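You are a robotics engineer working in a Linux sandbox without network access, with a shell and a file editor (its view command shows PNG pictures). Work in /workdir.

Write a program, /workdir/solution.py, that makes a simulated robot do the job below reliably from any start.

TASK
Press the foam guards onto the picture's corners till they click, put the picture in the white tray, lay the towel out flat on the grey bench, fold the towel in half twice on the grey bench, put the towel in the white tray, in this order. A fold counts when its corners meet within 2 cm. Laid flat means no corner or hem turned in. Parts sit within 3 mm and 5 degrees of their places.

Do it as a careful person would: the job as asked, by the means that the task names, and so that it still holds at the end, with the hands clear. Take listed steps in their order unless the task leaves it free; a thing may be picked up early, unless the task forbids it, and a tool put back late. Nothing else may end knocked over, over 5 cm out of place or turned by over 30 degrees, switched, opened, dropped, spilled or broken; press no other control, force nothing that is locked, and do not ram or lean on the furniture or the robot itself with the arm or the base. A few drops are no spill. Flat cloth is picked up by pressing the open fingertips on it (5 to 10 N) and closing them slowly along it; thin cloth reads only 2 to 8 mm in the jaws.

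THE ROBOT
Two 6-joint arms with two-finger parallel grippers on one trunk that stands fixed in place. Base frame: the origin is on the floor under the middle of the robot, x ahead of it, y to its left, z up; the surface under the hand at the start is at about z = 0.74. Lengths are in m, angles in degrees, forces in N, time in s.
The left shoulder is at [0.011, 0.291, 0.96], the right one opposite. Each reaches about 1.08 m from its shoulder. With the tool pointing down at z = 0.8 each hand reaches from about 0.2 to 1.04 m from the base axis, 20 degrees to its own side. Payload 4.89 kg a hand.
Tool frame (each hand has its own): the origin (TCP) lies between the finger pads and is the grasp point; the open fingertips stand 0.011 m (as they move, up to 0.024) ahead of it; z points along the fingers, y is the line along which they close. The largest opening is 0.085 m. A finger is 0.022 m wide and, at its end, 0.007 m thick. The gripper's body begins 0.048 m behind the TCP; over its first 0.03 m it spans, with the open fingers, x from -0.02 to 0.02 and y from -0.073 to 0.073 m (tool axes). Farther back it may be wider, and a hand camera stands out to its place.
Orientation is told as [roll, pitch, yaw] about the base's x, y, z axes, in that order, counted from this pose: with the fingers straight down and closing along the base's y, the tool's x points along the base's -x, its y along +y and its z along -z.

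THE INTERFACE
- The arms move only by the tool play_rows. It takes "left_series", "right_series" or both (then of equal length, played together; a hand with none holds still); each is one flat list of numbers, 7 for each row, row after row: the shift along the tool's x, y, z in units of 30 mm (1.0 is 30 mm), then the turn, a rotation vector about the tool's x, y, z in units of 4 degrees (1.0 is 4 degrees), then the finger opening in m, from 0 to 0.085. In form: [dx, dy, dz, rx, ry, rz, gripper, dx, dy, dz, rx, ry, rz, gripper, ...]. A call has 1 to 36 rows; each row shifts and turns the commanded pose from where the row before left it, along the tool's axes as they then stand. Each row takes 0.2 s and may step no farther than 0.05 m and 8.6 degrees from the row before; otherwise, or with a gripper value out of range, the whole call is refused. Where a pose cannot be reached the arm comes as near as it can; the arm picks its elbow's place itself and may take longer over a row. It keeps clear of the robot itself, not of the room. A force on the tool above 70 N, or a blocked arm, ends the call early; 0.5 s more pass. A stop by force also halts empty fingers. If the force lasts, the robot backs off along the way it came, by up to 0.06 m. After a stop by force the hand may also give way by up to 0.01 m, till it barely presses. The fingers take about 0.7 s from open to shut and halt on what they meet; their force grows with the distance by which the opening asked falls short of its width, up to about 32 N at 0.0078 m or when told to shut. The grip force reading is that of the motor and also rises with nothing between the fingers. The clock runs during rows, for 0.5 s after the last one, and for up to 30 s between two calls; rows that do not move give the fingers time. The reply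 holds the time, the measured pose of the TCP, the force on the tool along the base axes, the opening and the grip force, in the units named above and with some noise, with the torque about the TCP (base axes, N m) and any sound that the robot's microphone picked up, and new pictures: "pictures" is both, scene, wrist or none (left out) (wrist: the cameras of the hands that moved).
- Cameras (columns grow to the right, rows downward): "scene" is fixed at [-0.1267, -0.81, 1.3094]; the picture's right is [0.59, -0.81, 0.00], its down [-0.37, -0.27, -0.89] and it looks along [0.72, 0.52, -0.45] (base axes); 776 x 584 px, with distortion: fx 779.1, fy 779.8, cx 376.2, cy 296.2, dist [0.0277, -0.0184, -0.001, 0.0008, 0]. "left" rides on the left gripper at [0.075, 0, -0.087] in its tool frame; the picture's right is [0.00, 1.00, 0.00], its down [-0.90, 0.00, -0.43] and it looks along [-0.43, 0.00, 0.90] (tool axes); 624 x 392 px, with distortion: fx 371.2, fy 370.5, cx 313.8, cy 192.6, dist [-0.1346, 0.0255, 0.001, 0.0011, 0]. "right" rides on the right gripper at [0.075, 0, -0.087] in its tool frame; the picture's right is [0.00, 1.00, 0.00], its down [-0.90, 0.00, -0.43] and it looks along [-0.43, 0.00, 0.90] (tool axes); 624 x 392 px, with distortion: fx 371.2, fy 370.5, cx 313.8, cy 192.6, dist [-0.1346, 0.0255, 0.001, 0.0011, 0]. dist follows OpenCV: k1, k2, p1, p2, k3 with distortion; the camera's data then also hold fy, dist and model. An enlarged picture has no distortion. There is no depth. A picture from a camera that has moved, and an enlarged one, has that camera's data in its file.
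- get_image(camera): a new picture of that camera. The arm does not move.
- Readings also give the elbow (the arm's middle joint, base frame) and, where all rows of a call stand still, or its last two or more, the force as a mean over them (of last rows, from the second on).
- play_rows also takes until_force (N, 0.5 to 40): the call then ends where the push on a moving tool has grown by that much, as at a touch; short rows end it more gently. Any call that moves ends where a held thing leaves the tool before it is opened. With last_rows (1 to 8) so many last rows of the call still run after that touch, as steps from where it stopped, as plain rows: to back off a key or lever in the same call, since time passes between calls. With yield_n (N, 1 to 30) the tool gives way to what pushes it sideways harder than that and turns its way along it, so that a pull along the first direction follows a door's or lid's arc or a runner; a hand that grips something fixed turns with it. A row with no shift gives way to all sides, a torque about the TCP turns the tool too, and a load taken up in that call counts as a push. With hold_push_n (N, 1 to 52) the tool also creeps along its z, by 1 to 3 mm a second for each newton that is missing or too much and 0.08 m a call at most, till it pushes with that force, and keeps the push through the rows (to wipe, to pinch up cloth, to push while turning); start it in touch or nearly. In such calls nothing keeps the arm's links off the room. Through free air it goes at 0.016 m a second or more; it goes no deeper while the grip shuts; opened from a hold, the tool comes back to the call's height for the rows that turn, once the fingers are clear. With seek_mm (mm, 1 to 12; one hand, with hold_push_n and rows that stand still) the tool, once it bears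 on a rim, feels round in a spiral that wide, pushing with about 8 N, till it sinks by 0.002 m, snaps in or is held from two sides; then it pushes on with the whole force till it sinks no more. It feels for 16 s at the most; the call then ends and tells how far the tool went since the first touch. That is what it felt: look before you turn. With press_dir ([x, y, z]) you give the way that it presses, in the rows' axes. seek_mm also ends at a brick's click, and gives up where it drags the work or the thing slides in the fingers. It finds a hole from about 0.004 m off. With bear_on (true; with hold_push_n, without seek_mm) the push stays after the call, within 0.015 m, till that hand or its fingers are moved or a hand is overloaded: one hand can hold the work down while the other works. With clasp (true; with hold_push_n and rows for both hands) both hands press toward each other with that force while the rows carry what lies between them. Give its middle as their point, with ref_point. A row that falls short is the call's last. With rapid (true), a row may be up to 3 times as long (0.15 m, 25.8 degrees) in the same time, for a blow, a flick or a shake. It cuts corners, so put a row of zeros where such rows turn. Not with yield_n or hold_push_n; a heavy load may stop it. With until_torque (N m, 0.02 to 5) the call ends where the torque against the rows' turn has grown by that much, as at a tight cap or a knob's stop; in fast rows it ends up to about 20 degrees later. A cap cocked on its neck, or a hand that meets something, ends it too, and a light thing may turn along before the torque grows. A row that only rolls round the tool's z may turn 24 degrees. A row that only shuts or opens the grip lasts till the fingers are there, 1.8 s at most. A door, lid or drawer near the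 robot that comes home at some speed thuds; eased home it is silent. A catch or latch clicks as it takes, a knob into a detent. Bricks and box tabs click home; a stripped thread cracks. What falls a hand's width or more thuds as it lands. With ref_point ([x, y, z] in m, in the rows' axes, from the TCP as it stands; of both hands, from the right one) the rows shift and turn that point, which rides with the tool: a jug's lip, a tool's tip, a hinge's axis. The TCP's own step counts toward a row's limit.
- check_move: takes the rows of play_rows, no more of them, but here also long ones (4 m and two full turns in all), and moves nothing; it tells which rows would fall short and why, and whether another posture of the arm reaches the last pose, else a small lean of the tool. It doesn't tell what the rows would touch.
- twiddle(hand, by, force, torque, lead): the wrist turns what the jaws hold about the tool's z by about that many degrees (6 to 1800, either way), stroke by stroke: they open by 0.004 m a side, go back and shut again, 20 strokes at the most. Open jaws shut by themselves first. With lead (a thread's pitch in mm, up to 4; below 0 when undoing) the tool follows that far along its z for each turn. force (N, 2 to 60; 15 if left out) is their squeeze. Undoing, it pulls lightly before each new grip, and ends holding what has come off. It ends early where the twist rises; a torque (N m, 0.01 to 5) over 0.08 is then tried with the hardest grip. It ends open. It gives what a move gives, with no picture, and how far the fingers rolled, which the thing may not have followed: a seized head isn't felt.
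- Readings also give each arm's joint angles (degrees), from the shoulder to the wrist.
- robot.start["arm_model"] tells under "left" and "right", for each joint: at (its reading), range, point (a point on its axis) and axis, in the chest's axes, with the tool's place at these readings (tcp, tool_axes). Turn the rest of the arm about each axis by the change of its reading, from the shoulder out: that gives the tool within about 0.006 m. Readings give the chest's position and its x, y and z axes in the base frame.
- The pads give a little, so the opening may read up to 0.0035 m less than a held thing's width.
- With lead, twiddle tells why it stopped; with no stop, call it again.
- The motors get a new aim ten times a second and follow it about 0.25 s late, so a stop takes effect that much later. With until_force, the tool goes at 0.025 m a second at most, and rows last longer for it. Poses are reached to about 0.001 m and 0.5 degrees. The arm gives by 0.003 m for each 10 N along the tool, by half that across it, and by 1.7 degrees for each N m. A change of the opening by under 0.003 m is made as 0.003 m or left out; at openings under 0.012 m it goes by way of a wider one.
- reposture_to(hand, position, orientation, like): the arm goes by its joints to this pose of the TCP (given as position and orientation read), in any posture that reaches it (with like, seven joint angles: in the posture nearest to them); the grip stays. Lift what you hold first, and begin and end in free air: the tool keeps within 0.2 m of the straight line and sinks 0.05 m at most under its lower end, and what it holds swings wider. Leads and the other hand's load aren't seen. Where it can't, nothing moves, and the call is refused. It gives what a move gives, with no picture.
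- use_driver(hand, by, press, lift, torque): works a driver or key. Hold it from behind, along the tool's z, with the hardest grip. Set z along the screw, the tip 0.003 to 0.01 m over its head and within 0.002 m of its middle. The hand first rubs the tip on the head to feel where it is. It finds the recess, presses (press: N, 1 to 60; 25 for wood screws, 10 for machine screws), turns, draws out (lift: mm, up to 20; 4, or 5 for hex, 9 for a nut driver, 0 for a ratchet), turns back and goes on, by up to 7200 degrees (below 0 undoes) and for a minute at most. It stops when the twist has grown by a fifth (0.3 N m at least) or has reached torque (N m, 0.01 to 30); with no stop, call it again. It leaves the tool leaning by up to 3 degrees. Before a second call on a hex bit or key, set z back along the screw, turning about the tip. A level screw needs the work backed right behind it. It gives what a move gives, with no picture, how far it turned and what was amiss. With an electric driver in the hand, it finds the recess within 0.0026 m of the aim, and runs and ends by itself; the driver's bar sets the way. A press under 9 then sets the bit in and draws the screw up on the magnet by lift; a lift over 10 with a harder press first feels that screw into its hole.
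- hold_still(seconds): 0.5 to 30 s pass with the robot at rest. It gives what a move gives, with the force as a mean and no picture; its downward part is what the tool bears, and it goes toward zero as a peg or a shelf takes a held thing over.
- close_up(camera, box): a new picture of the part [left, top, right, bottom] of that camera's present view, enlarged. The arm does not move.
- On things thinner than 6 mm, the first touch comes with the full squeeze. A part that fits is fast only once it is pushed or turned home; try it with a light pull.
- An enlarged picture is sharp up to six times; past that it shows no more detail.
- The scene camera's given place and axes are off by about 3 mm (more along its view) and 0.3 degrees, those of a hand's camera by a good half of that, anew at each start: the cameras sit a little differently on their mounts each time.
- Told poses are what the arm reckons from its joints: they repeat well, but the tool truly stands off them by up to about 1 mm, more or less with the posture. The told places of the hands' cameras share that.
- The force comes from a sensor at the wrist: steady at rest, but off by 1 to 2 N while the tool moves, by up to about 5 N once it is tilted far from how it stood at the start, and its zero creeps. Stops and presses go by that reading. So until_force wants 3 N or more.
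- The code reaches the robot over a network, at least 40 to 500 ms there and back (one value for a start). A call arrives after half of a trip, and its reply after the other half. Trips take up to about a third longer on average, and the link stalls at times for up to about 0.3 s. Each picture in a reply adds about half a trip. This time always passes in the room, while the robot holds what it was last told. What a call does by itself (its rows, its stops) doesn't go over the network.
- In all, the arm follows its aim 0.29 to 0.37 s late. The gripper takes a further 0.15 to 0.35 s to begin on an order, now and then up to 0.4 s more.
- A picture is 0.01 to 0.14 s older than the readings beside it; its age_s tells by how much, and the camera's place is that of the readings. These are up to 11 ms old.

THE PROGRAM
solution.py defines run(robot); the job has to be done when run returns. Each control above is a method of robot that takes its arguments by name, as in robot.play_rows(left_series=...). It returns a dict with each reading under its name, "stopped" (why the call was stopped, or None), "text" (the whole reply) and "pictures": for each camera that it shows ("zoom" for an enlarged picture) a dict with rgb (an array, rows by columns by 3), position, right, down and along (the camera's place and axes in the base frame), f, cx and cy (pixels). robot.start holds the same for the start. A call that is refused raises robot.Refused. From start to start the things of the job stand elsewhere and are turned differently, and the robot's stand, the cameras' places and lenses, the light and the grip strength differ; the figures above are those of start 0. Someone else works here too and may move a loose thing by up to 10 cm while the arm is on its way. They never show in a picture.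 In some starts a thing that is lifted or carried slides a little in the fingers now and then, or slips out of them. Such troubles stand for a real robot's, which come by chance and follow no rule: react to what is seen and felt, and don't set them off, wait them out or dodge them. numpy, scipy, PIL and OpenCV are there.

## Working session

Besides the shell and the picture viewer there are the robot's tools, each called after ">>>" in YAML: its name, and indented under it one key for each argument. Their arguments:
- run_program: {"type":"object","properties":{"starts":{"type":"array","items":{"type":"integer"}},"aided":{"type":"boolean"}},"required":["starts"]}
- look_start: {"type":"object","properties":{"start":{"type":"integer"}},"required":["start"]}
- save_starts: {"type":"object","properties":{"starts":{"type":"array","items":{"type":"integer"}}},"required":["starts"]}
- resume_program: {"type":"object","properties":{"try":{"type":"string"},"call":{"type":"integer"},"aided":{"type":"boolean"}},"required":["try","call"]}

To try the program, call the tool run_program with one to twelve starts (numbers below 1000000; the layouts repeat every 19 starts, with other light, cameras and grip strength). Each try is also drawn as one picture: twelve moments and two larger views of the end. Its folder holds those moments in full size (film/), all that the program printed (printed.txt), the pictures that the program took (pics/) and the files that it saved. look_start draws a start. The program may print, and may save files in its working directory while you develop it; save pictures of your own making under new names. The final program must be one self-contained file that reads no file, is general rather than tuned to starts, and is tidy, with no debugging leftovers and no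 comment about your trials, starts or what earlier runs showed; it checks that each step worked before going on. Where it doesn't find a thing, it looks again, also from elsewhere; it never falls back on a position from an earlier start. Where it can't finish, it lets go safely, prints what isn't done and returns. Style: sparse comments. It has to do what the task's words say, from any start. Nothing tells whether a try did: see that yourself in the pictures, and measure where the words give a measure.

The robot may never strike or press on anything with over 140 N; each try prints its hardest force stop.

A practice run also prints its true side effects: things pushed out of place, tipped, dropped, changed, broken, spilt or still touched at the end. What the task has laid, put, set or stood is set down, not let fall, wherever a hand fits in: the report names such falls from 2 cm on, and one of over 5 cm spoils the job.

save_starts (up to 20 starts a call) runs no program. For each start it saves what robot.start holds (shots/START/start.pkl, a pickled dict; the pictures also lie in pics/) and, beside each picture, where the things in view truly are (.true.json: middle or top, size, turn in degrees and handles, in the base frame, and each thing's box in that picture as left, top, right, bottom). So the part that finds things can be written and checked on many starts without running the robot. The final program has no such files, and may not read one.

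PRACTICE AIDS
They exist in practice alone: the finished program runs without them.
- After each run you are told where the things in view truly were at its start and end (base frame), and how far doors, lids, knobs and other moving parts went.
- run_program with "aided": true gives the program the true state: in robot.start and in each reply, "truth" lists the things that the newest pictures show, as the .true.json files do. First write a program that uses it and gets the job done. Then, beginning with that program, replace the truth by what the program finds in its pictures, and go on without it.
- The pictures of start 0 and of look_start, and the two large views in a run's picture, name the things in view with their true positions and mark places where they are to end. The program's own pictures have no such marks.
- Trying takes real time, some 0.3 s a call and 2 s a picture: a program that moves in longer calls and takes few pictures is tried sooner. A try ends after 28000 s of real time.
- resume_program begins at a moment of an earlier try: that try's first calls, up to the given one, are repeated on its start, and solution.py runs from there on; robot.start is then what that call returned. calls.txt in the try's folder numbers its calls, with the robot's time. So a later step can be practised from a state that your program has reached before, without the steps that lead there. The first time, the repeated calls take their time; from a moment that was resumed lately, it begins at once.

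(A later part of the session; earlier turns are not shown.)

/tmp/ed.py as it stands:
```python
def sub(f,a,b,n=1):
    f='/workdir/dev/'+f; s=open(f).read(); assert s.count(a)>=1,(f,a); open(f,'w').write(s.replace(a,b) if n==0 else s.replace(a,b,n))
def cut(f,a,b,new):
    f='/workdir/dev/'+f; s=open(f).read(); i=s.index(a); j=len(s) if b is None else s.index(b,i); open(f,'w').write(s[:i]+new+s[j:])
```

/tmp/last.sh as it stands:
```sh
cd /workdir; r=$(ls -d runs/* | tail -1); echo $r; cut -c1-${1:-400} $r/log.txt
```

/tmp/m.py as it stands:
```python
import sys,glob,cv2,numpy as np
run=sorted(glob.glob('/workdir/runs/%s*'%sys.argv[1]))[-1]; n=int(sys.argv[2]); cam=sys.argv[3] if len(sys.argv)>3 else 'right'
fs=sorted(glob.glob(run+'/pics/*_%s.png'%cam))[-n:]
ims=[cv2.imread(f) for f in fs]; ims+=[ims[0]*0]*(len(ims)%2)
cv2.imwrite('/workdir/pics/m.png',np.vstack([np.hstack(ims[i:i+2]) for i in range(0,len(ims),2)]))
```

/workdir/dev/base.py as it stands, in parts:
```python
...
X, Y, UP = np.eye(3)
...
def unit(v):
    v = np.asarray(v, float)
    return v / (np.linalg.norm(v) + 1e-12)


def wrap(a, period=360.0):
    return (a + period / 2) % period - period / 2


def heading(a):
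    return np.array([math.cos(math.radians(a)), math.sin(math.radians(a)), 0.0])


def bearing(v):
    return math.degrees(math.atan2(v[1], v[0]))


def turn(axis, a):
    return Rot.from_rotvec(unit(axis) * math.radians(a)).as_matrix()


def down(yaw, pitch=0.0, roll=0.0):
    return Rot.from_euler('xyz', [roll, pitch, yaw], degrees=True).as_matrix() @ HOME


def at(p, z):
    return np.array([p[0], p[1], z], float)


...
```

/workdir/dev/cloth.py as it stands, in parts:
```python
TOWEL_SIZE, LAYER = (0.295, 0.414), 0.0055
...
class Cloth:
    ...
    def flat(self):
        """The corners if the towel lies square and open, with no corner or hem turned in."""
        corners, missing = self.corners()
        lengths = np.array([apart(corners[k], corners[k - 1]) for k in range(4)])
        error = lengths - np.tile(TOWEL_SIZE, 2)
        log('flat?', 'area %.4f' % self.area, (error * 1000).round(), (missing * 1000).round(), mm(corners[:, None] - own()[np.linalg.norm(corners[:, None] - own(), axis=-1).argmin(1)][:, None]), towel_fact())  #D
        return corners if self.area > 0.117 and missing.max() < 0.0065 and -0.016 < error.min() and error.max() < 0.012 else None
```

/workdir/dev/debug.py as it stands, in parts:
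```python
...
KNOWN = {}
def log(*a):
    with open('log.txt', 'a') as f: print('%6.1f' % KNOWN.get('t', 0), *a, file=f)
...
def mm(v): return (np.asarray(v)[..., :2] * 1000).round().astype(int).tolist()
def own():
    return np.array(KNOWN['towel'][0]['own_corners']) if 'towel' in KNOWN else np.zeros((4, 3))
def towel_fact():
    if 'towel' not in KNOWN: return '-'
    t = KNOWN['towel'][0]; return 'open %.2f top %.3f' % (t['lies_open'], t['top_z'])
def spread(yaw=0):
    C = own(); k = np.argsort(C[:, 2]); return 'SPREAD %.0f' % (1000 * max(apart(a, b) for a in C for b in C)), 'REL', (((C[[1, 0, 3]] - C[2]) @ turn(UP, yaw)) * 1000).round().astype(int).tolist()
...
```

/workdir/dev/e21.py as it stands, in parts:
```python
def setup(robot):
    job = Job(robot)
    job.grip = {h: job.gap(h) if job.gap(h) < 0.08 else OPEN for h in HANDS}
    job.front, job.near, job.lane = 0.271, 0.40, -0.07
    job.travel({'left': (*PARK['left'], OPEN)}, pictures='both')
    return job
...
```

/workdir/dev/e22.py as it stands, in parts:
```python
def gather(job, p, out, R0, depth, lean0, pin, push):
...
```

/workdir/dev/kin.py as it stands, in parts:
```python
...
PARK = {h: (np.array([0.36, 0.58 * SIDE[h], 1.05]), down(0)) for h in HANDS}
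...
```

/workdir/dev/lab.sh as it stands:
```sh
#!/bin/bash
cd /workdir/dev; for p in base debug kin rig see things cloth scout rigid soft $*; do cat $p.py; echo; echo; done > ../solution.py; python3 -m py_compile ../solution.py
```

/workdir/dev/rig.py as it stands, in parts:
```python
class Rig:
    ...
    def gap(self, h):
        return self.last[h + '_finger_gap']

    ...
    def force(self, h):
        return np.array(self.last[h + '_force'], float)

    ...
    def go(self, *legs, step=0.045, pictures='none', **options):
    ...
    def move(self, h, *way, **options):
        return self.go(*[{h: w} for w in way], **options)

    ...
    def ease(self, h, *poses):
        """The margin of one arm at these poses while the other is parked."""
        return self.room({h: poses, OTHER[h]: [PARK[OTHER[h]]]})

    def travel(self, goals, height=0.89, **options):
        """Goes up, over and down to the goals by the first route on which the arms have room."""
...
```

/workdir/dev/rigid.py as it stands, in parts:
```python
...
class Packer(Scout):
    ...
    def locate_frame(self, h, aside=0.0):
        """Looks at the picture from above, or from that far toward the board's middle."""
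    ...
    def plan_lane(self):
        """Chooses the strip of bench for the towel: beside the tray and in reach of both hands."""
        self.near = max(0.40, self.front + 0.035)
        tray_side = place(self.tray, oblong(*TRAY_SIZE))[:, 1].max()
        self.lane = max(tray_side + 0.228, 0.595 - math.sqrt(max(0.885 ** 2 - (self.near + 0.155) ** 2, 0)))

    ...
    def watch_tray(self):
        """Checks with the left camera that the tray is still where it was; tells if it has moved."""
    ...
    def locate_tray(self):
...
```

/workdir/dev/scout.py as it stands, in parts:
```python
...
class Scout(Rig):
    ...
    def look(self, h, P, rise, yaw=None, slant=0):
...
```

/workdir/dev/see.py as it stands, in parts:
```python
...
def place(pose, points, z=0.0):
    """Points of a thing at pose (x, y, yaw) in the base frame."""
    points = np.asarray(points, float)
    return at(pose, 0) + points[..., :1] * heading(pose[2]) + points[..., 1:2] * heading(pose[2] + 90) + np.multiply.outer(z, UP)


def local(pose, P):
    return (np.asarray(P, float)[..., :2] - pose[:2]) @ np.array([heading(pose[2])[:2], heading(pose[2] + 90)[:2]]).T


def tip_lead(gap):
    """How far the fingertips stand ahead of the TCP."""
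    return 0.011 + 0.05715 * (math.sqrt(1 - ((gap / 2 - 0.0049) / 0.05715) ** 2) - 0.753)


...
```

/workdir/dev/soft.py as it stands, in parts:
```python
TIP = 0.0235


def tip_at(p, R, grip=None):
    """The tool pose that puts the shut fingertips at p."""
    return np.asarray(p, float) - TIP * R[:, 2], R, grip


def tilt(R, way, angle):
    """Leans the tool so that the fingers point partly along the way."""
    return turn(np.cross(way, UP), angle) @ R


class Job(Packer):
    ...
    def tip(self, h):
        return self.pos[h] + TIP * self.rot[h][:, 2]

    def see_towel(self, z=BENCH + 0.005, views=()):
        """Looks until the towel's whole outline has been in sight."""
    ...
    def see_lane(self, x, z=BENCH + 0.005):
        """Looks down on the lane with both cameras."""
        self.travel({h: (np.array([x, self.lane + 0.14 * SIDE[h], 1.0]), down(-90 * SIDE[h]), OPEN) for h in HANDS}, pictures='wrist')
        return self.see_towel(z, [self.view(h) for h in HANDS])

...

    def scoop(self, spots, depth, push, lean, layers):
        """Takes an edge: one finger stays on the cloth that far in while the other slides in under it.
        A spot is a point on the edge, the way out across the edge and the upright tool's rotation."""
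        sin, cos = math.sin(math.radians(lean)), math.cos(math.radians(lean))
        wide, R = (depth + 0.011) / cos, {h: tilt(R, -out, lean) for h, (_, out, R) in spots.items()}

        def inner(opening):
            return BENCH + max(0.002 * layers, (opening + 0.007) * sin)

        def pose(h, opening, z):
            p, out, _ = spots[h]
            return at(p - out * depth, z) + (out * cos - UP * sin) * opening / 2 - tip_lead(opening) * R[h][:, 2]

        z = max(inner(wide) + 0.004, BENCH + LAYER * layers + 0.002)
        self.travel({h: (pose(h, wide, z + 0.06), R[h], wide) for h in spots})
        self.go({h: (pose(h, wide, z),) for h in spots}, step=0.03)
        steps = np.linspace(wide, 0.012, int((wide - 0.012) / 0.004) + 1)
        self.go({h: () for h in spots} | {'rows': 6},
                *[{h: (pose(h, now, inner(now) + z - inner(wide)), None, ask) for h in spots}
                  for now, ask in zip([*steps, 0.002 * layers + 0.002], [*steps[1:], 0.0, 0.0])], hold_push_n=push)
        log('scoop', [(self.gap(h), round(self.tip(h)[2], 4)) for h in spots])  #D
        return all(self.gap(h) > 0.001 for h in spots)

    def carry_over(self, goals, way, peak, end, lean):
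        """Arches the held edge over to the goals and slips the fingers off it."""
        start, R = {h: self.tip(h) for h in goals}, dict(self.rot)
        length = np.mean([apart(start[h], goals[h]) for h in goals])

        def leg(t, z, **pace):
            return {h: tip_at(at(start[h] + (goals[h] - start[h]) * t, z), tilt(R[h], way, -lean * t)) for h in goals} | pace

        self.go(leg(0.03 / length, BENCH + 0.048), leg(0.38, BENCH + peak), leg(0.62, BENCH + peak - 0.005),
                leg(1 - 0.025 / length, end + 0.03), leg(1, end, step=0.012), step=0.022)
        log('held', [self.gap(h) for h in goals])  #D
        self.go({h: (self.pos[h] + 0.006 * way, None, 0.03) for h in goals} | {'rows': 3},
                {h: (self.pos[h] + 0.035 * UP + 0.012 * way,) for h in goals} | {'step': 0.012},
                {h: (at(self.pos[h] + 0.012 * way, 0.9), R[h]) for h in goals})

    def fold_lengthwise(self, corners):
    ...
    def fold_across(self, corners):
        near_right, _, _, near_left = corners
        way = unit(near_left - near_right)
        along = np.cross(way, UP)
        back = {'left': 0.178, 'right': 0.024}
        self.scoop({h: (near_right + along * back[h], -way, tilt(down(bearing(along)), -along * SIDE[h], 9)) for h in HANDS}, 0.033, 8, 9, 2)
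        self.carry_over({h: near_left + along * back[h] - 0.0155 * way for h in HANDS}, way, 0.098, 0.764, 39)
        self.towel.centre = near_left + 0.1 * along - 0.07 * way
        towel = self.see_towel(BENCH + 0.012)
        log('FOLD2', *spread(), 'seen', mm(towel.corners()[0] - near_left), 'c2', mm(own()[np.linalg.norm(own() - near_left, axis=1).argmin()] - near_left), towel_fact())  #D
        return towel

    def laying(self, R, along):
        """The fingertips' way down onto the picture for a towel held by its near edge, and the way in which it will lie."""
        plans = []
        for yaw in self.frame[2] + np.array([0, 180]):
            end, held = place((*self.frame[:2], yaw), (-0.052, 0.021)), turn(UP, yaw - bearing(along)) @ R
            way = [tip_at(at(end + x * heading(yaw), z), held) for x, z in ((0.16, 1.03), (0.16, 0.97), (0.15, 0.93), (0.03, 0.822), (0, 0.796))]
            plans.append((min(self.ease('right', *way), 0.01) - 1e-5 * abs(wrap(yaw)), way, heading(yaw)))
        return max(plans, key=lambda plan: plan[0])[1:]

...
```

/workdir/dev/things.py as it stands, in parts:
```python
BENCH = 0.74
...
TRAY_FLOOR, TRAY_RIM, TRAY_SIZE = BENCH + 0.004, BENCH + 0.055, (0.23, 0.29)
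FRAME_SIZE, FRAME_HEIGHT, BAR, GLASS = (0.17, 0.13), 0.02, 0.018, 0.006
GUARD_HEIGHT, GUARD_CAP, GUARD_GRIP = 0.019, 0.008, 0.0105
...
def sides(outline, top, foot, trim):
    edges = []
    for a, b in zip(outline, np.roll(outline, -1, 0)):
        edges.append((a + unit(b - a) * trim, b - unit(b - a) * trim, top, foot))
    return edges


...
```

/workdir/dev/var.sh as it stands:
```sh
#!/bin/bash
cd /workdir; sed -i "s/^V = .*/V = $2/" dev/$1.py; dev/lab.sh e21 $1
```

>>> resume_program:
  try: "029_start16"
  call: 121
  aided: true

```text
start 16: the program ran to its end; ended at 457 s after 17 calls; force stops 0; side effects: none; picture: runs/043_start16/film.png
truly, at the start (base frame, m): corner guard middle [0.379, -0.089, 0.763], turned -4.0 degrees; corner guard middle [0.384, -0.013, 0.763], turned -4.0 degrees; corner guard middle [0.479, -0.095, 0.763], turned -4.0 degrees; corner guard middle [0.484, -0.02, 0.763], turned -4.0 degrees; picture middle [0.442, 0.111, 0.764], turned -4.0 degrees; white tray top [0.478, -0.543, 0.744], turned -68.0 degrees; towel middle [0.503, -0.222, 0.76], its own corners [[0.477, -0.264, 0.743], [0.588, -0.299, 0.744], [0.503, -0.093, 0.783], [0.355, -0.272, 0.743]], 30% lying open; grey bench top [0.67, -0.27, 0.74], turned -90.0 degrees; picture board middle [0.437, 0.033, 0.749], turned -4.0 degrees; white tray middle [0.478, -0.543, 0.767], turned -68.0 degrees
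truly, at the end (base frame, m): corner guard middle [0.521, -0.471, 0.763], turned -158.0 degrees; corner guard middle [0.556, -0.557, 0.763], turned 111.0 degrees; corner guard middle [0.433, -0.608, 0.763], turned 22.0 degrees; picture middle [0.477, -0.54, 0.754], turned -158.0 degrees; white tray top [0.478, -0.543, 0.744], turned -68.0 degrees; towel middle [0.453, -0.516, 0.782], its own corners [[0.568, -0.596, 0.776], [0.56, -0.582, 0.775], [0.413, -0.388, 0.777], [0.575, -0.582, 0.786]], 28% lying open; grey bench top [0.67, -0.27, 0.74], turned -90.0 degrees; white tray middle [0.478, -0.543, 0.767], turned -68.0 degrees; orange t-shirt middle [0.671, -0.87, 0.772], its own corners (two of the hem, then the upper outer ends) [[0.586, -0.885, 0.742], [0.663, -0.867, 0.741], [0.719, -0.969, 0.741], [0.614, -0.796, 0.741]], the middle of its top edge [0.761, -0.898, 0.742], 20% lying open; picture board middle [0.438, 0.285, 0.749], turned -5.0 degrees
```

```bash
/tmp/last.sh; cd /workdir; python3 /tmp/m.py 043 6 right
```

```text
runs/043_start16
 399.5 scoop [(0.0085, 0.7476)]
 406.6 room 0.04385703811942109 0.03452999482151187 [[-12, 28, 36], [-15, 20, 32], [-25, 9, 16], [-16, 3, 14]]
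 408.7 in [[-20, 34, -7], [-23, 25, -18], [-35, 14, -33], [-24, 9, -38]] [-0.1 -0.5  1.3]
 425.4 shut 0.0067 [[-24, 30, -9], [-18, 4, -16], [-32, 3, -37], [-24, -1, -40]] [ 0.6 -0.9  2.3]
 439.4 hang 0.0065 [[101, -60, 208], [-20, 5, -14], [-28, 15, -30], [-25, -1, -38]]
 450.3 down 0.006 [[103, -147, 122], [-25, 10, -11], [-38, 17, -23], [-22, -1, -37]] [0.008, -0.101] -158.0
 457.1 V (0.1, 0.065, 48, 50, 0.043, 0.035, 0.033, -10, 35, 0.022) DELTA [[-67, 236], [-69, 239], [-83, 233]] SPREAD 259 REL [[-64, 235, -2], [-66, 251, -1], [-78, 241, 9]] c2 [2, -165]
```

View /workdir/pics/m.png

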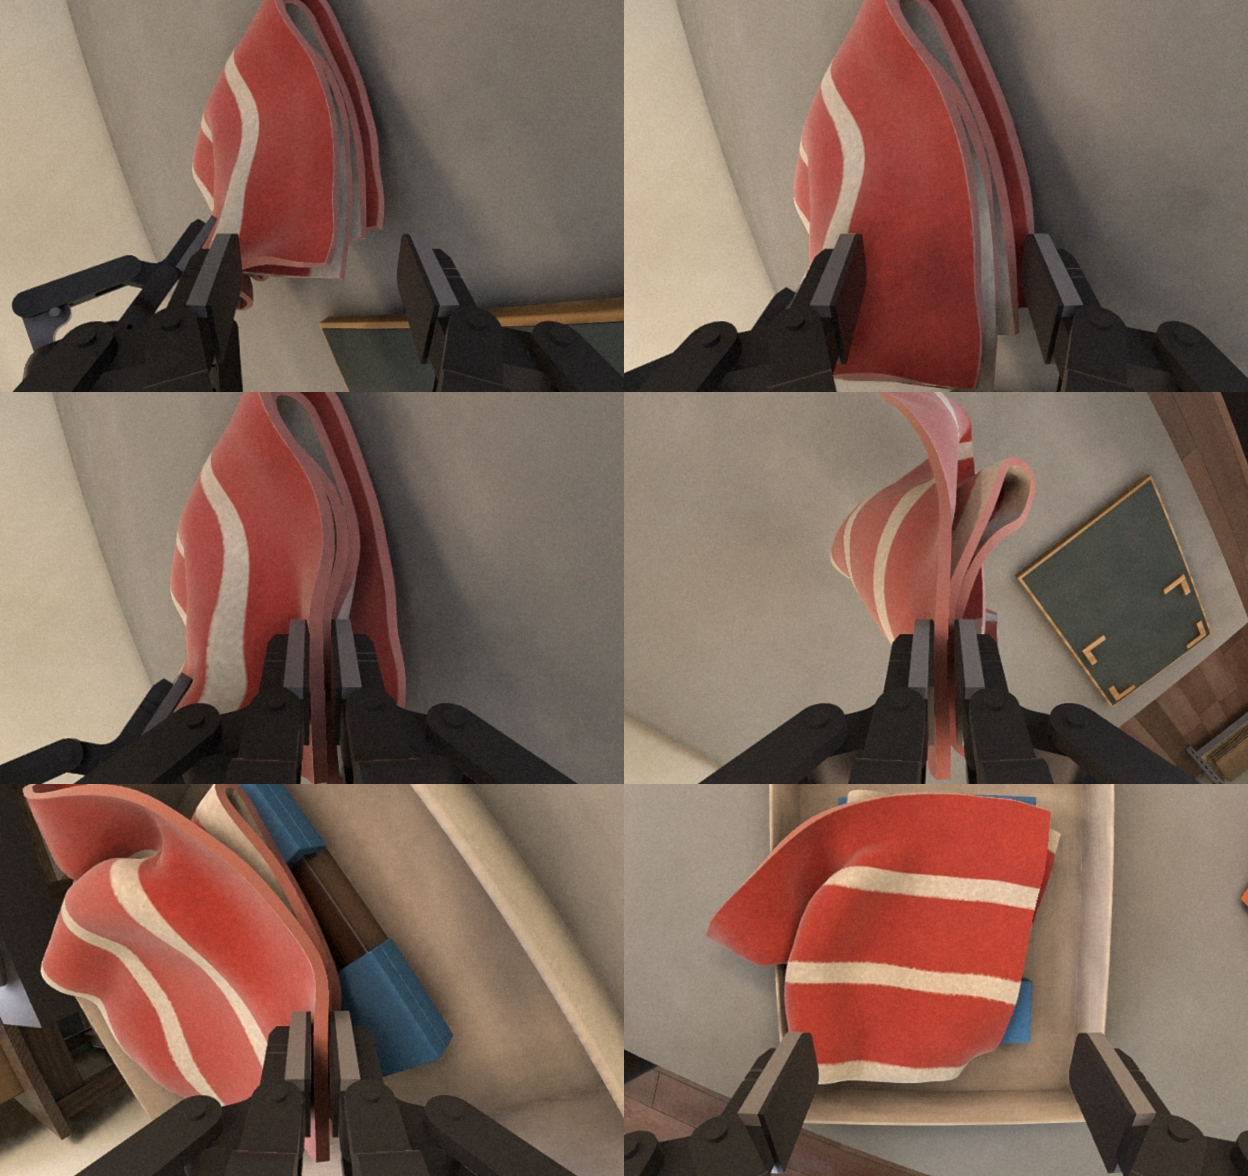

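```bash
cd /workdir; grep -H "FOLD1" runs/02[789]*/log.txt | sed 's/runs.//; s/.log.txt//' | cut -c1-190; grep -H "FOLD2" runs/02[789]*/log.txt | sed 's/runs.//; s/.log.txt//' | cut -c1-200; grep -n "flat?" runs/029_start1[46]/log.txt | cut -c1-120; sed -n 100,121p runs/029_start16/calls.txt | tr '\n' ';'
```

```text
028_start12: 408.7 FOLD1 [10, -5] [5, 3] STILL [[0, 0], [0, 0], [0, 0], [0, 0]] seen [[-2, 0], [200, 21], [180, 18], [-8, -11]] open 0.50 top 0.777
028_start15: 418.0 FOLD1 [-3, -16] [8, -2] STILL [[0, 0], [0, 0], [0, 0], [0, 0]] seen [[4, 1], [201, 8], [204, 9], [-2, 5]] open 0.51 top 0.760
028_start2: 373.3 FOLD1 [3, -13] [7, -2] STILL [[0, 0], [0, 0], [0, 0], [0, 0]] seen [[0, 3], [200, 11], [208, 9], [4, 4]] open 0.51 top 0.758
028_start9: 325.4 FOLD1 [0, -12] [8, 2] STILL [[0, 0], [0, 0], [0, 0], [0, 0]] seen [[4, 1], [202, -2], [201, 2], [-2, 1]] open 0.52 top 0.758
029_start13: 370.9 FOLD1 [1, -5] [8, 5] STILL [[0, 0], [0, 0], [0, 0], [0, 0]] seen [[7, 0], [203, 5], [197, 4], [-6, -4]] open 0.51 top 0.759
029_start14: 377.4 FOLD1 [9, -7] [8, 11] STILL [[0, 0], [0, 0], [0, 0], [0, 0]] seen [[0, -1], [203, 0], [199, 0], [-4, 0]] open 0.52 top 0.765
029_start16: 358.1 FOLD1 [3, -2] [2, 14] STILL [[0, 0], [0, 0], [0, 0], [0, 0]] seen [[4, -4], [207, -5], [196, -4], [-3, -3]] open 0.51 top 0.759
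029_start3: 368.1 FOLD1 [1, 0] [1, 7] STILL [[0, 0], [0, 0], [0, 0], [0, 0]] seen [[-5, 0], [195, 5], [205, 5], [-2, 0]] open 0.51 top 0.759
028_start12: 438.9 FOLD2 SPREAD 14 REL [[4, 1, 6], [0, -12, 10], [-9, -2, 18], [0, 0, 0]] seen [[-12, -12], [185, -12], [196, 146], [-19, 138]] c3 [-2, -4] open 0.28 top 0.774
028_start15: 442.0 FOLD2 SPREAD 11 REL [[6, -2, 5], [2, -6, 12], [9, 2, 18], [0, 0, 0]] seen [[2, -3], [205, -9], [209, 134], [-3, 148]] c3 [-4, 0] open 0.26 top 0.773
028_start2: 396.0 FOLD2 SPREAD 16 REL [[7, -4, 5], [6, -15, 10], [4, -6, 18], [0, 0, 0]] seen [[-1, -8], [206, -12], [201, 139], [-7, 142]] c3 [-3, 3] open 0.27 top 0.775
028_start9: 349.8 FOLD2 SPREAD 12 REL [[6, 1, 5], [1, -2, 12], [-1, 10, 19], [0, 0, 0]] seen [[-7, -6], [200, -18], [208, 128], [-2, 142]] c3 [1, -5] open 0.27 top 0.776
029_start13: 392.5 FOLD2 SPREAD 22 REL [[2, -3, 6], [10, 18, 13], [4, 7, 28]] seen [[-8, -135], [207, -127], [207, 19], [-4, 16]] c2 [-3, -2] open 0.27 top 0.775
029_start14: 400.3 FOLD2 SPREAD 16 REL [[8, -7, 5], [6, 9, 11], [2, 1, 18]] seen [[-6, -147], [209, -127], [196, 17], [-9, 0]] c2 [-6, -4] open 0.27 top 0.775
029_start16: 380.2 FOLD2 SPREAD 13 REL [[3, -1, 5], [3, 12, 10], [5, 8, 19]] seen [[-12, -138], [206, -135], [205, 14], [-2, 10]] c2 [-1, -2] open 0.27 top 0.774
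029_start3: 391.6 FOLD2 SPREAD 17 REL [[0, 1, 6], [-10, 14, 9], [-8, 5, 25]] seen [[-6, -136], [208, -126], [194, 24], [-10, 16]] c2 [1, 3] open 0.27 top 0.773
runs/029_start14/log.txt:52: 355.2 flat? area 0.1219 [ 1. -5.  1. -4.] [2. 1. 1. 2.] [[[5, -1]], [[-2, 2]], [[-2, -2]], 
runs/029_start16/log.txt:52: 338.8 flat? area 0.1233 [ 1.  2.  2. -5.] [2. 1. 1. 4.] [[[0, 3]], [[-1, 2]], [[-5, 1]], [[
100 299.8 s play_rows;101 302.2 s play_rows;102 314.8 s play_rows;103 316.0 s play_rows;104 320.2 s play_rows;105 322.1 s play_rows;106 330.2 s play_rows;107 332.4 s play_rows;108 335.2 s play_rows;109 338.8 s play_rows;110 342.6 s play_rows;111 343.8 s play_rows;112 348.2 s play_rows;113 354.1 s play_rows;114 356.5 s play_rows;115 358.1 s play_rows;116 363.3 s play_rows;117 364.5 s play_rows;118 368.9 s play_rows;119 373.3 s play_rows;120 376.5 s play_rows;121 380.2 s play_rows;
```

```bash
cd /workdir; exec 2>&1; python3 - <<'P'
exec(open('/tmp/ed.py').read())
sub('soft.py', "near_left + along * back[h] - 0.0155 * way for", "near_left + along * (back[h] + 0.003) - 0.026 * way for")
cut('soft.py', "    def laying(self", None, '''    def take_corners(self, towel):
        """The left hand lifts the open side so that the right can take all four corners from below.
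        Gives the way along the towel's long sides."""
        _, _, far_left, corner = towel.corners()[0]
        along = unit(far_left - corner)
        across, corner = np.cross(along, UP), at(corner, BENCH)
        side, lift, swing, lean, inx, iny, tz, opening = V[:8]
        inward = turn(UP, swing) @ across
        spot, S = corner + inx * across + iny * along + tz * UP, tilt(down(bearing(inward) + 90), inward, lean)
        R = down(bearing(along) + 180)
        self.travel({'right': PARK['right']})
        self.scoop({'left': (corner + side * along, -across, R)}, 0.045, 7, 27, 4)
        start = self.tip('left')
        self.move('left', tip_at(at(start, 0.77), tilt(R, across, 27)), tip_at(at(start, BENCH + lift), tilt(R, across, 35)), step=0.02)
        self.travel({'right': tip_at(spot - 0.07 * inward + 0.05 * UP, S, opening)})
        self.move('right', tip_at(spot - 0.045 * inward + 0.004 * UP, S), (), pictures='wrist')
        log('before', stack(self))  #D
        self.move('right', tip_at(spot - 0.03 * inward, S), tip_at(spot, S), (), step=0.012, pictures='wrist')
        log('in', stack(self), self.force('right'))  #D
        self.move('right', *[(None, None, w) for w in (0.035, 0.02, 0.0)], pictures='wrist')
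        log('shut', self.gap('right'), stack(self), self.force('right'))  #D
        p, z = self.pos['left'], self.rot['left'][:, 2]
        self.move('left', (None, None, 0.035), (), (), (p - 0.06 * z,), (p - 0.08 * z + 0.1 * along + 0.1 * UP,), step=0.025)
        self.travel({'left': PARK['left']})
        return along, inward

    def laying(self, along, inward):
        """The fingertips' way down onto the picture for a towel that hangs by its corners."""
        plans = []
        L0, L1, zend = V[8:11]
        for yaw in self.frame[2] + np.array([0, 180]):
            end, way = place((*self.frame[:2], yaw), (-0.0705, 0.038)), turn(UP, yaw - bearing(along)) @ inward
            poses = [tip_at(at(end + x * way, PILE + z), tilt(down(bearing(way) + 90), way, lean)) for x, z, lean in (
                (0.195, 0.29, L0), (0.195, 0.235, L0), (0.18, 0.2, L0), (0.11, 0.125, L0), (0.025, 0.05, (L0 + 3 * L1) / 4), (0, zend, L1))]
            plans.append((min(self.ease('right', *poses), 0.01) - 1e-5 * abs(wrap(yaw)), poses, yaw))
        log('laying', [round(p[0], 3) for p in plans])  #D
        return max(plans, key=lambda plan: plan[0])[1:]

    def box_towel(self, towel):
        h = 'right'
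        self.locate_tray()
        self.locate_frame(h)
        before = own()[[1, 0, 3]] - own()[2]  #D
        along, inward = self.take_corners(towel)
        start, R = self.tip(h), down(bearing(inward) + 90)
        self.move(h, *[tip_at(at(start + x * inward, z), tilt(R, inward, lean)) for x, z, lean in ((0.03, 0.82, 40), (0.15, 0.95, 10), (0.18, 1.06, V[8]))], (), step=0.025, pictures='wrist')
        log('hang', self.gap(h), stack(self))  #D
        way, yaw = self.laying(along, inward)
        self.move(h, way[0], (), (), step=0.025)
        if self.watch_tray():
            way, yaw = self.laying(along, inward)
        self.move(h, *way, step=0.02, pictures='wrist')
        log('down', self.gap(h), stack(self))  #D
        p = self.pos[h] - 0.05 * self.rot[h][:, 2]
        self.move(h, (None, None, 0.035), (), (), (p,), (at(p, 0.93),), step=0.02)
        self.look(h, at(self.tray, 0.78), 0.28, yaw)
        log('BOXED', round(yaw), 'DELTA', mm((own()[[1, 0, 3]] - own()[2]) @ turn(UP, yaw - bearing(along)) - before), *spread(yaw), 'c2', mm(local((*self.frame[:2], yaw), own()[2])), towel_fact())  #D
''')
sub('soft.py', "TIP = 0.0235", "TIP = 0.0235\nPILE = TRAY_FLOOR + FRAME_HEIGHT + GUARD_CAP")
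open('/workdir/dev/debug.py','a').write('''def stack(g): return ((own()[[2, 1, 0, 3]] - g.tip('right')) @ g.rot['right'] * 1000).round().astype(int).tolist()
''')
P
cat > dev/e25.py <<'E'
def run(robot):
    job = setup(robot)
    job.look('right', (0.5, -0.4, 0.75), 0.45, 0)
    t = KNOWN['white tray'][0]; job.tray = np.array([*t['centre'][:2], t['yaw']])
    t = KNOWN['picture'][0]; job.frame = np.array([*t['centre'][:2], t['yaw']])
    job.board = np.array([0.45, 0.3, 0]); job.plan_lane(); job.towel = namedtuple('T', 'centre')(np.array([0.55, job.lane, 0.75]))
    job.look('right', (0.55, job.lane, 0.75), 0.45, 0)
    if KNOWN['towel'][0]['lies_open'] > 0.9:
        corners = job.see_lane(job.near + 0.22).flat()
        job.fold_lengthwise(corners)
        towel = job.fold_across(corners)
    else:
        towel = job.see_towel(BENCH + 0.012)
    job.box_towel(towel)
V = 0
E
dev/var.sh e25 "(0.085, 0.042, 48, 52, 0.043, 0.035, 0.027, 0.05, -10, 35, 0.022)"
```

```text
(no output)
```

>>> resume_program:
  try: "029_start16"
  call: 109
  aided: true

```text
start 16: the program ran to its end; ended at 478 s after 35 calls; force stops 0; side effects: none; picture: runs/044_start16/film.png
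truly, at the start (base frame, m): corner guard middle [0.379, -0.089, 0.763], turned -4.0 degrees; corner guard middle [0.384, -0.013, 0.763], turned -4.0 degrees; corner guard middle [0.479, -0.095, 0.763], turned -4.0 degrees; corner guard middle [0.484, -0.02, 0.763], turned -4.0 degrees; picture middle [0.442, 0.111, 0.764], turned -4.0 degrees; white tray top [0.478, -0.543, 0.744], turned -68.0 degrees; towel middle [0.503, -0.222, 0.76], its own corners [[0.477, -0.264, 0.743], [0.588, -0.299, 0.744], [0.503, -0.093, 0.783], [0.355, -0.272, 0.743]], 30% lying open; grey bench top [0.67, -0.27, 0.74], turned -90.0 degrees; picture board middle [0.437, 0.033, 0.749], turned -4.0 degrees; white tray middle [0.478, -0.543, 0.767], turned -68.0 degrees
truly, at the end (base frame, m): corner guard middle [0.556, -0.557, 0.763], turned 111.0 degrees; corner guard middle [0.433, -0.608, 0.763], turned 22.0 degrees; picture middle [0.477, -0.54, 0.754], turned -158.0 degrees; white tray top [0.478, -0.543, 0.744], turned -68.0 degrees; towel middle [0.472, -0.507, 0.78], its own corners [[0.567, -0.578, 0.785], [0.583, -0.572, 0.778], [0.575, -0.556, 0.775], [0.557, -0.563, 0.797]], 25% lying open; grey bench top [0.67, -0.27, 0.74], turned -90.0 degrees; white tray middle [0.478, -0.543, 0.767], turned -68.0 degrees; picture board middle [0.438, 0.285, 0.749], turned -5.0 degrees; orange t-shirt middle [0.671, -0.87, 0.772], its own corners (two of the hem, then the upper outer ends) [[0.586, -0.885, 0.742], [0.663, -0.867, 0.741], [0.719, -0.969, 0.741], [0.614, -0.796, 0.741]], the middle of its top edge [0.761, -0.898, 0.742], 20% lying open
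```

```bash
/tmp/last.sh 260; cd /workdir; python3 /tmp/m.py 044 6 right
```

```text
runs/044_start16
 354.2 flat? area 0.1235 [ 3.  2.  3. -6.] [3. 2. 2. 3.] [[[-2, 1]], [[-3, 1]], [[-5, 1]], [[0, 1]]] open 1.00 top 0.747
 364.4 scoop [(0.0073, 0.7426), (0.0073, 0.7418)]
 370.2 held [0.006, 0.0047]
 374.2 FOLD1 [1, 0] [-1, 8] STILL [[0, 0], [0, 0], [0, 0], [0, 0]] seen [[-2, -2], [205, -4], [193, -4], [-5, -1]] open 0.52 top 0.759
 386.2 scoop [(0.0112, 0.7442), (0.0075, 0.744)]
 390.7 held [0.0115, 0.0067]
 397.7 FOLD2 SPREAD 9 REL [[1, 1, 6], [5, 6, 12], [9, -1, 23]] seen [[-10, -145], [202, -143], [207, -2], [0, 8]] c2 [-6, -1] open 0.26 top 0.774
 420.6 scoop [(0.0127, 0.7468)]
 426.6   ! 24 right hand out of reach, approached as far as the arm can: row 16 (row 16: the arm would meet the other arm; short by 0.013 m and 1.0 degrees)
 428.2 before [[3, 9, 8], [-4, 1, 4], [-8, -8, -2], [1, -19, -2]]
 430.3 in [[3, 20, -10], [-8, 21, -29], [-20, 9, -23], [-6, -22, -6]] [ 0.3 -1.   0.1]
 438.4 shut 0.0092 [[3, 3, -7], [-7, 1, -26], [-20, -3, -22], [-8, -3, 1]] [ 1.2 -1.1  0.4]
 452.8 hang 0.0088 [[2, 3, -8], [-9, 2, -26], [-21, -4, -21], [-8, -4, 2]]
 452.8 laying [0.008, -0.103]
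 463.2 watch (-2.8 4.9 0.1)
 469.2 down 0.008 [[0, 1, -7], [-12, 1, -24], [-18, -3, -22], [-5, -5, 2]]
 477.5 BOXED -159 DELTA [[-2, 17], [11, 11], [10, 0]] SPREAD 28 REL [[-2, 18, 3], [15, 18, 10], [19, 0, 22]] c2 [-85, 54] open 0.25 top 0.815
```

View /workdir/pics/m.png

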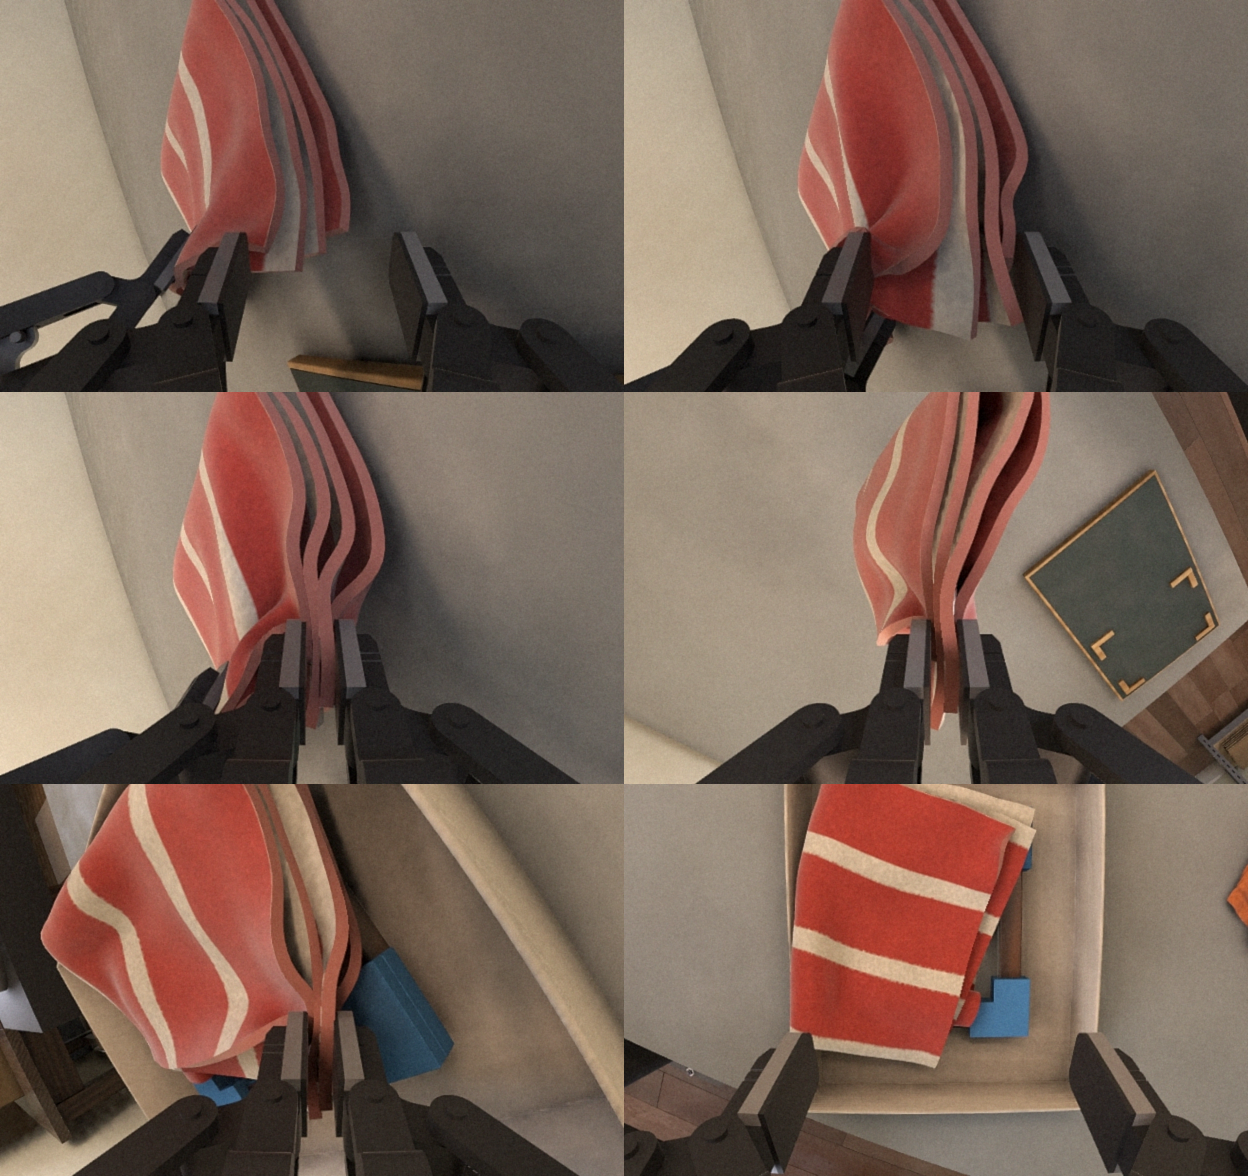

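```bash
cd /workdir; exec 2>&1; sed -n 118,128p runs/044_start16/calls.txt | tr '\n' ';'; python3 - <<'P'
s=open('/workdir/dev/e22.py').read(); g=s[:s.index('def run')]
open('/workdir/dev/e23.py','w').write(g+'''def run(robot):
    job = setup(robot); h = 'right'
    depth, lean0, pin, push, side, L0, L1, zend = V
    job.look(h, (0.5, -0.4, 0.75), 0.45, 0)
    t = KNOWN['white tray'][0]; job.tray = np.array([*t['centre'][:2], t['yaw']])
    t = KNOWN['picture'][0]; job.frame = np.array([*t['centre'][:2], t['yaw']])
    C = own(); near_left = np.array([C[:, 0].min(), C[:, 1].max(), BENCH]); along = X
    a = C[[1, 0, 3]] - C[2]
    plans = []
    for flip, yaw in itertools.product((90, -90), job.frame[2] + np.array([0, 180])):
        R, lie = down(bearing(along) + flip), heading(yaw)
        end, held = place((*job.frame[:2], yaw), (-0.097 + depth, 0.068 - side)), turn(UP, yaw - bearing(along)) @ R
        L = 0.207 - depth
        way = [tip_at(at(end + x * lie, PILE + z), tilt(held, lie, Q)) for x, z, Q in ((L, 0.26, L0), (L, L + 0.035, L0), (L - 0.012, L - 0.004, L0), (max(zend - 0.035, 0) * 0.6 + 0.02, zend + 0.025, (L0 + 3 * L1) / 4), (max(zend - 0.035, 0) * 0.6, zend, L1))]
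        plans.append((min(job.ease(h, *way, (near_left, tilt(R, along, 27))), 0.01) - 1e-5 * abs(wrap(yaw)), R, way, lie))
    ease, R, way, lie = max(plans, key=lambda p: p[0])
    gather(job, near_left + side * np.cross(along, UP), -along, R, depth, lean0, pin, push)
    start, gap, S = job.tip(h), job.gap(h), job.rot[h]
    job.move(h, *[tip_at(at(start + x * along, z), Q) for x, z, Q in ((0.015, 0.79, S), (0.13, 0.92, tilt(R, along, L0)), (0.15, 1.03, tilt(R, along, L0)))], step=0.025, pictures='wrist')
    b = spread()
    job.move(h, way[0], (), (), step=0.025)
    job.move(h, *way, step=0.02, pictures='wrist')
    c = spread(bearing(lie))
    p = job.pos[h] - 0.06 * job.rot[h][:, 2]
    job.move(h, (None, None, 0.04), (), (), (p,), (at(p, 0.95),), step=0.025, pictures='wrist')
    job.look(h, at(job.tray, 0.78), 0.26, bearing(lie))
    d = (own()[[1, 0, 3]] - own()[2]) @ turn(UP, bearing(lie))
    log('V', V, 'ease %.3f' % ease, round(bearing(lie)), 'gap', gap, 'lifted', b[2], 'down', c[2], 'DELTA', mm(d - a), *spread(bearing(lie)), 'c2', mm(local((*job.frame[:2], bearing(lie)), own()[2])), own()[2][2])
V = 0
''')
P
dev/var.sh e23 "(0.06, 10, 0.011, 8, 0.05, 20, 35, 0.06)"
```

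```text
118 372.6 s play_rows;119 374.2 s play_rows;120 380.1 s play_rows;121 381.3 s play_rows;122 386.2 s play_rows;123 390.7 s play_rows;124 393.9 s play_rows;125 397.7 s play_rows;126 402.4 s play_rows;127 405.3 s play_rows;128 407.8 s play_rows;
```

>>> resume_program:
  try: "044_start16"
  call: 125
  aided: true

```text
start 16: the program ran to its end; ended at 436 s after 10 calls; force stops 0; side effects: none; picture: runs/045_start16/film.png
truly, at the start (base frame, m): corner guard middle [0.379, -0.089, 0.763], turned -4.0 degrees; corner guard middle [0.384, -0.013, 0.763], turned -4.0 degrees; corner guard middle [0.479, -0.095, 0.763], turned -4.0 degrees; corner guard middle [0.484, -0.02, 0.763], turned -4.0 degrees; picture middle [0.442, 0.111, 0.764], turned -4.0 degrees; white tray top [0.478, -0.543, 0.744], turned -68.0 degrees; towel middle [0.503, -0.222, 0.76], its own corners [[0.477, -0.264, 0.743], [0.588, -0.299, 0.744], [0.503, -0.093, 0.783], [0.355, -0.272, 0.743]], 30% lying open; grey bench top [0.67, -0.27, 0.74], turned -90.0 degrees; picture board middle [0.437, 0.033, 0.749], turned -4.0 degrees; white tray middle [0.478, -0.543, 0.767], turned -68.0 degrees
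truly, at the end (base frame, m): corner guard middle [0.521, -0.471, 0.763], turned -158.0 degrees; corner guard middle [0.397, -0.522, 0.763], turned -68.0 degrees; corner guard middle [0.433, -0.608, 0.763], turned 22.0 degrees; picture middle [0.477, -0.54, 0.754], turned -158.0 degrees; white tray top [0.478, -0.543, 0.744], turned -68.0 degrees; towel middle [0.506, -0.533, 0.777], its own corners [[0.39, -0.506, 0.791], [0.392, -0.506, 0.783], [0.392, -0.517, 0.776], [0.4, -0.51, 0.797]], 24% lying open; grey bench top [0.67, -0.27, 0.74], turned -90.0 degrees; white tray middle [0.478, -0.543, 0.767], turned -68.0 degrees; orange t-shirt middle [0.671, -0.87, 0.772], its own corners (two of the hem, then the upper outer ends) [[0.586, -0.885, 0.742], [0.663, -0.867, 0.741], [0.719, -0.969, 0.741], [0.614, -0.796, 0.741]], the middle of its top edge [0.761, -0.898, 0.742], 20% lying open; picture board middle [0.438, 0.285, 0.749], turned -5.0 degrees
```

```bash
/tmp/last.sh 360; cd /workdir; python3 /tmp/m.py 045 4 right
```

```text
runs/045_start16
 435.5 V (0.06, 10, 0.011, 8, 0.05, 20, 35, 0.06) ease 0.010 22 gap 0.0147 lifted [[-1, 4, 9], [0, 12, 30], [23, 5, 47]] down [[1, 5, 7], [-3, 15, 30], [15, 9, 53]] DELTA [[3, 9], [-3, 5], [1, 4]] SPREAD 11 REL [[4, 10, 7], [2, 11, 15], [10, 3, 21]] c2 [-70, 53] 0.776
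```

View /workdir/pics/m.png

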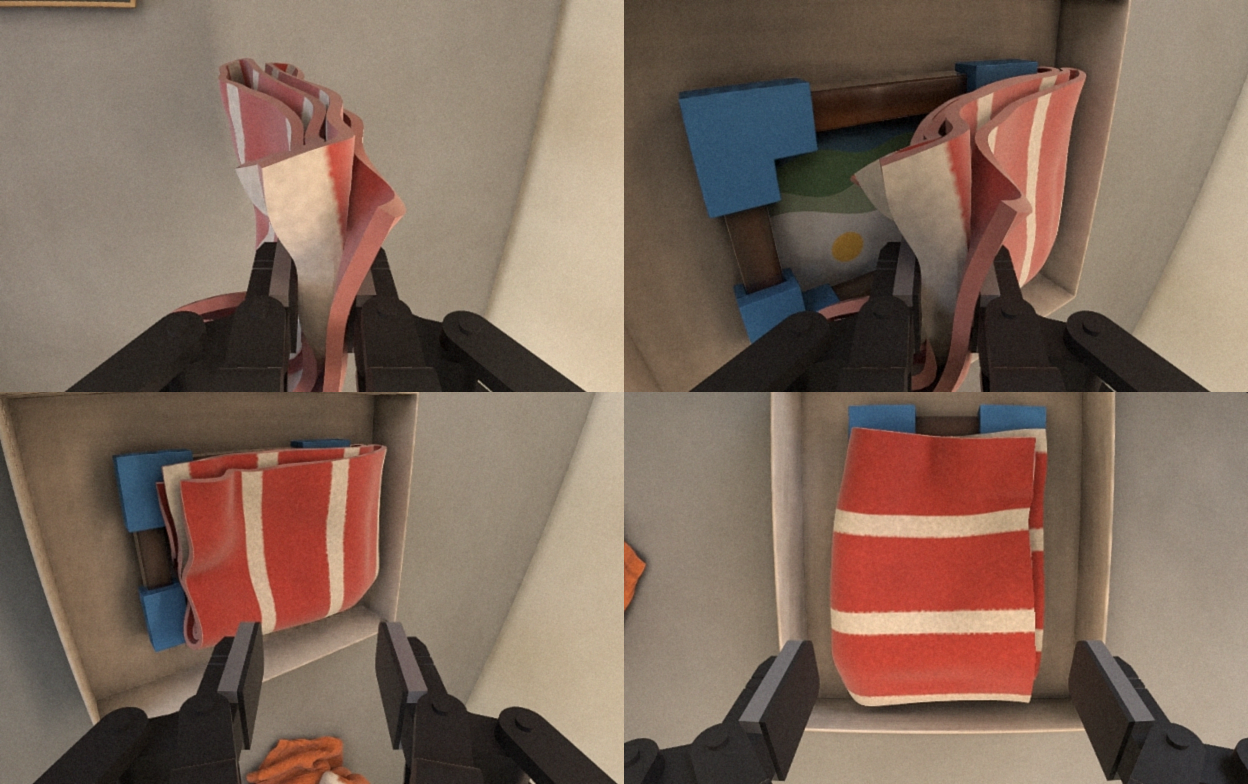

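```bash
cd /workdir; exec 2>&1; python3 - <<'P'
exec(open('/tmp/ed.py').read())
cut('soft.py', "    def scoop(self", "    def carry_over", '''    def scoop(self, spots, depth, push, lean, layers):
        """Takes an edge: one finger pins the cloth that far in while the other pushes the edge up against it.
        A spot is a point on the edge, the way out across the edge and the upright tool's rotation."""
        wide, pinned = (depth + 0.011) / math.cos(math.radians(lean)), 0.011 * (layers > 2)

        def pose(h, opening, rise):
            p, out, R = spots[h]
            sin = max(math.sin(math.radians(lean)), pinned / (opening + 0.007))
            R, inner = tilt(R, -out, math.degrees(math.asin(sin))), max(0.002 * layers, (opening + 0.007) * sin)
            return at(p - out * depth, BENCH + inner + rise) + (out * math.sqrt(1 - sin ** 2) - UP * sin) * opening / 2 - tip_lead(opening) * R[:, 2], R

        rise = max(0.004, LAYER * layers + 0.002 - max(0.002 * layers, (wide + 0.007) * math.sin(math.radians(lean))))
        self.travel({h: (*pose(h, wide, rise + 0.06), wide) for h in spots})
        self.go({h: pose(h, wide, rise) for h in spots}, step=0.03)
        narrow = max(0.012, 0.004 * layers)
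        steps = np.linspace(wide, narrow, int((wide - narrow) / 0.004) + 1)
        self.go({h: () for h in spots} | {'rows': 6},
                *[{h: (*pose(h, now, rise), ask) for h in spots} for now, ask in zip([*steps, 0.003 * layers + 0.001], [*steps[1:], 0.0, 0.0])],
                hold_push_n=push)
        log('scoop', [(self.gap(h), round(self.tip(h)[2], 4)) for h in spots])  #D
        return all(self.gap(h) > 0.001 for h in spots)

''')
cut('soft.py', "    def take_corners(self", None, '''    def laying(self, flip):
        """The fingertips' way down onto the picture for the towel that hangs by its near edge, and the way in which it will lie."""
        plans = []
        for yaw in self.frame[2] + np.array([0, 180]):
            way = [tip_at(place((*self.frame[:2], yaw), (x, 0.026), PILE + z), tilt(down(yaw + flip), heading(yaw), lean)) for x, z, lean in (
                (0.08, 0.26, 20), (0.08, 0.182, 20), (0.068, 0.143, 20), (-0.032, 0.085, 31), (-0.052, 0.06, 35))]
            plans.append((min(self.ease('right', *way), 0.01) - 1e-5 * abs(wrap(yaw)), way, yaw))
        return max(plans, key=lambda plan: plan[0])[1:]

    def box_towel(self, towel):
        h = 'right'
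        _, _, far_left, near_left = towel.corners()[0]
        along = unit(far_left - near_left)
        self.locate_tray()
        self.locate_frame(h)
        before = own()[[1, 0, 3]] - own()[2]  #D
        flip = max((90, -90), key=lambda flip: self.ease(h, *self.laying(flip)[0], (near_left, tilt(down(bearing(along) + flip), along, 33))))
        R = down(bearing(along) + flip)
        self.scoop({h: (near_left + 0.05 * np.cross(along, UP), -along, R)}, 0.06, 8, 10, 4)
        start = self.tip(h)
        self.move(h, *[tip_at(at(start + x * along, z), tilt(R, along, lean)) for x, z, lean in ((0.015, 0.79, 33), (0.13, 0.92, 20), (0.15, 1.03, 20))], step=0.025)
        log('lifted', self.gap(h))  #D
        way, yaw = self.laying(flip)
        self.move(h, way[0], (), (), step=0.025)
        if self.watch_tray():
            way, yaw = self.laying(flip)
        log('carried', self.gap(h), *spread(yaw))  #D
        self.move(h, *way, step=0.02)
        p = self.pos[h] - 0.06 * self.rot[h][:, 2]
        self.move(h, (None, None, 0.04), (), (), (p,), (at(p, 0.95),), step=0.025)
        self.look(h, at(self.tray, 0.78), 0.32, yaw)
        log('BOXED', round(yaw), 'DELTA', mm((own()[[1, 0, 3]] - own()[2]) @ turn(UP, yaw - bearing(along)) - before), *spread(yaw), 'c2', mm(local((*self.frame[:2], yaw), own()[2])), towel_fact())  #D
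''')
P
dev/lab.sh e19
```

```text
(no output)
```

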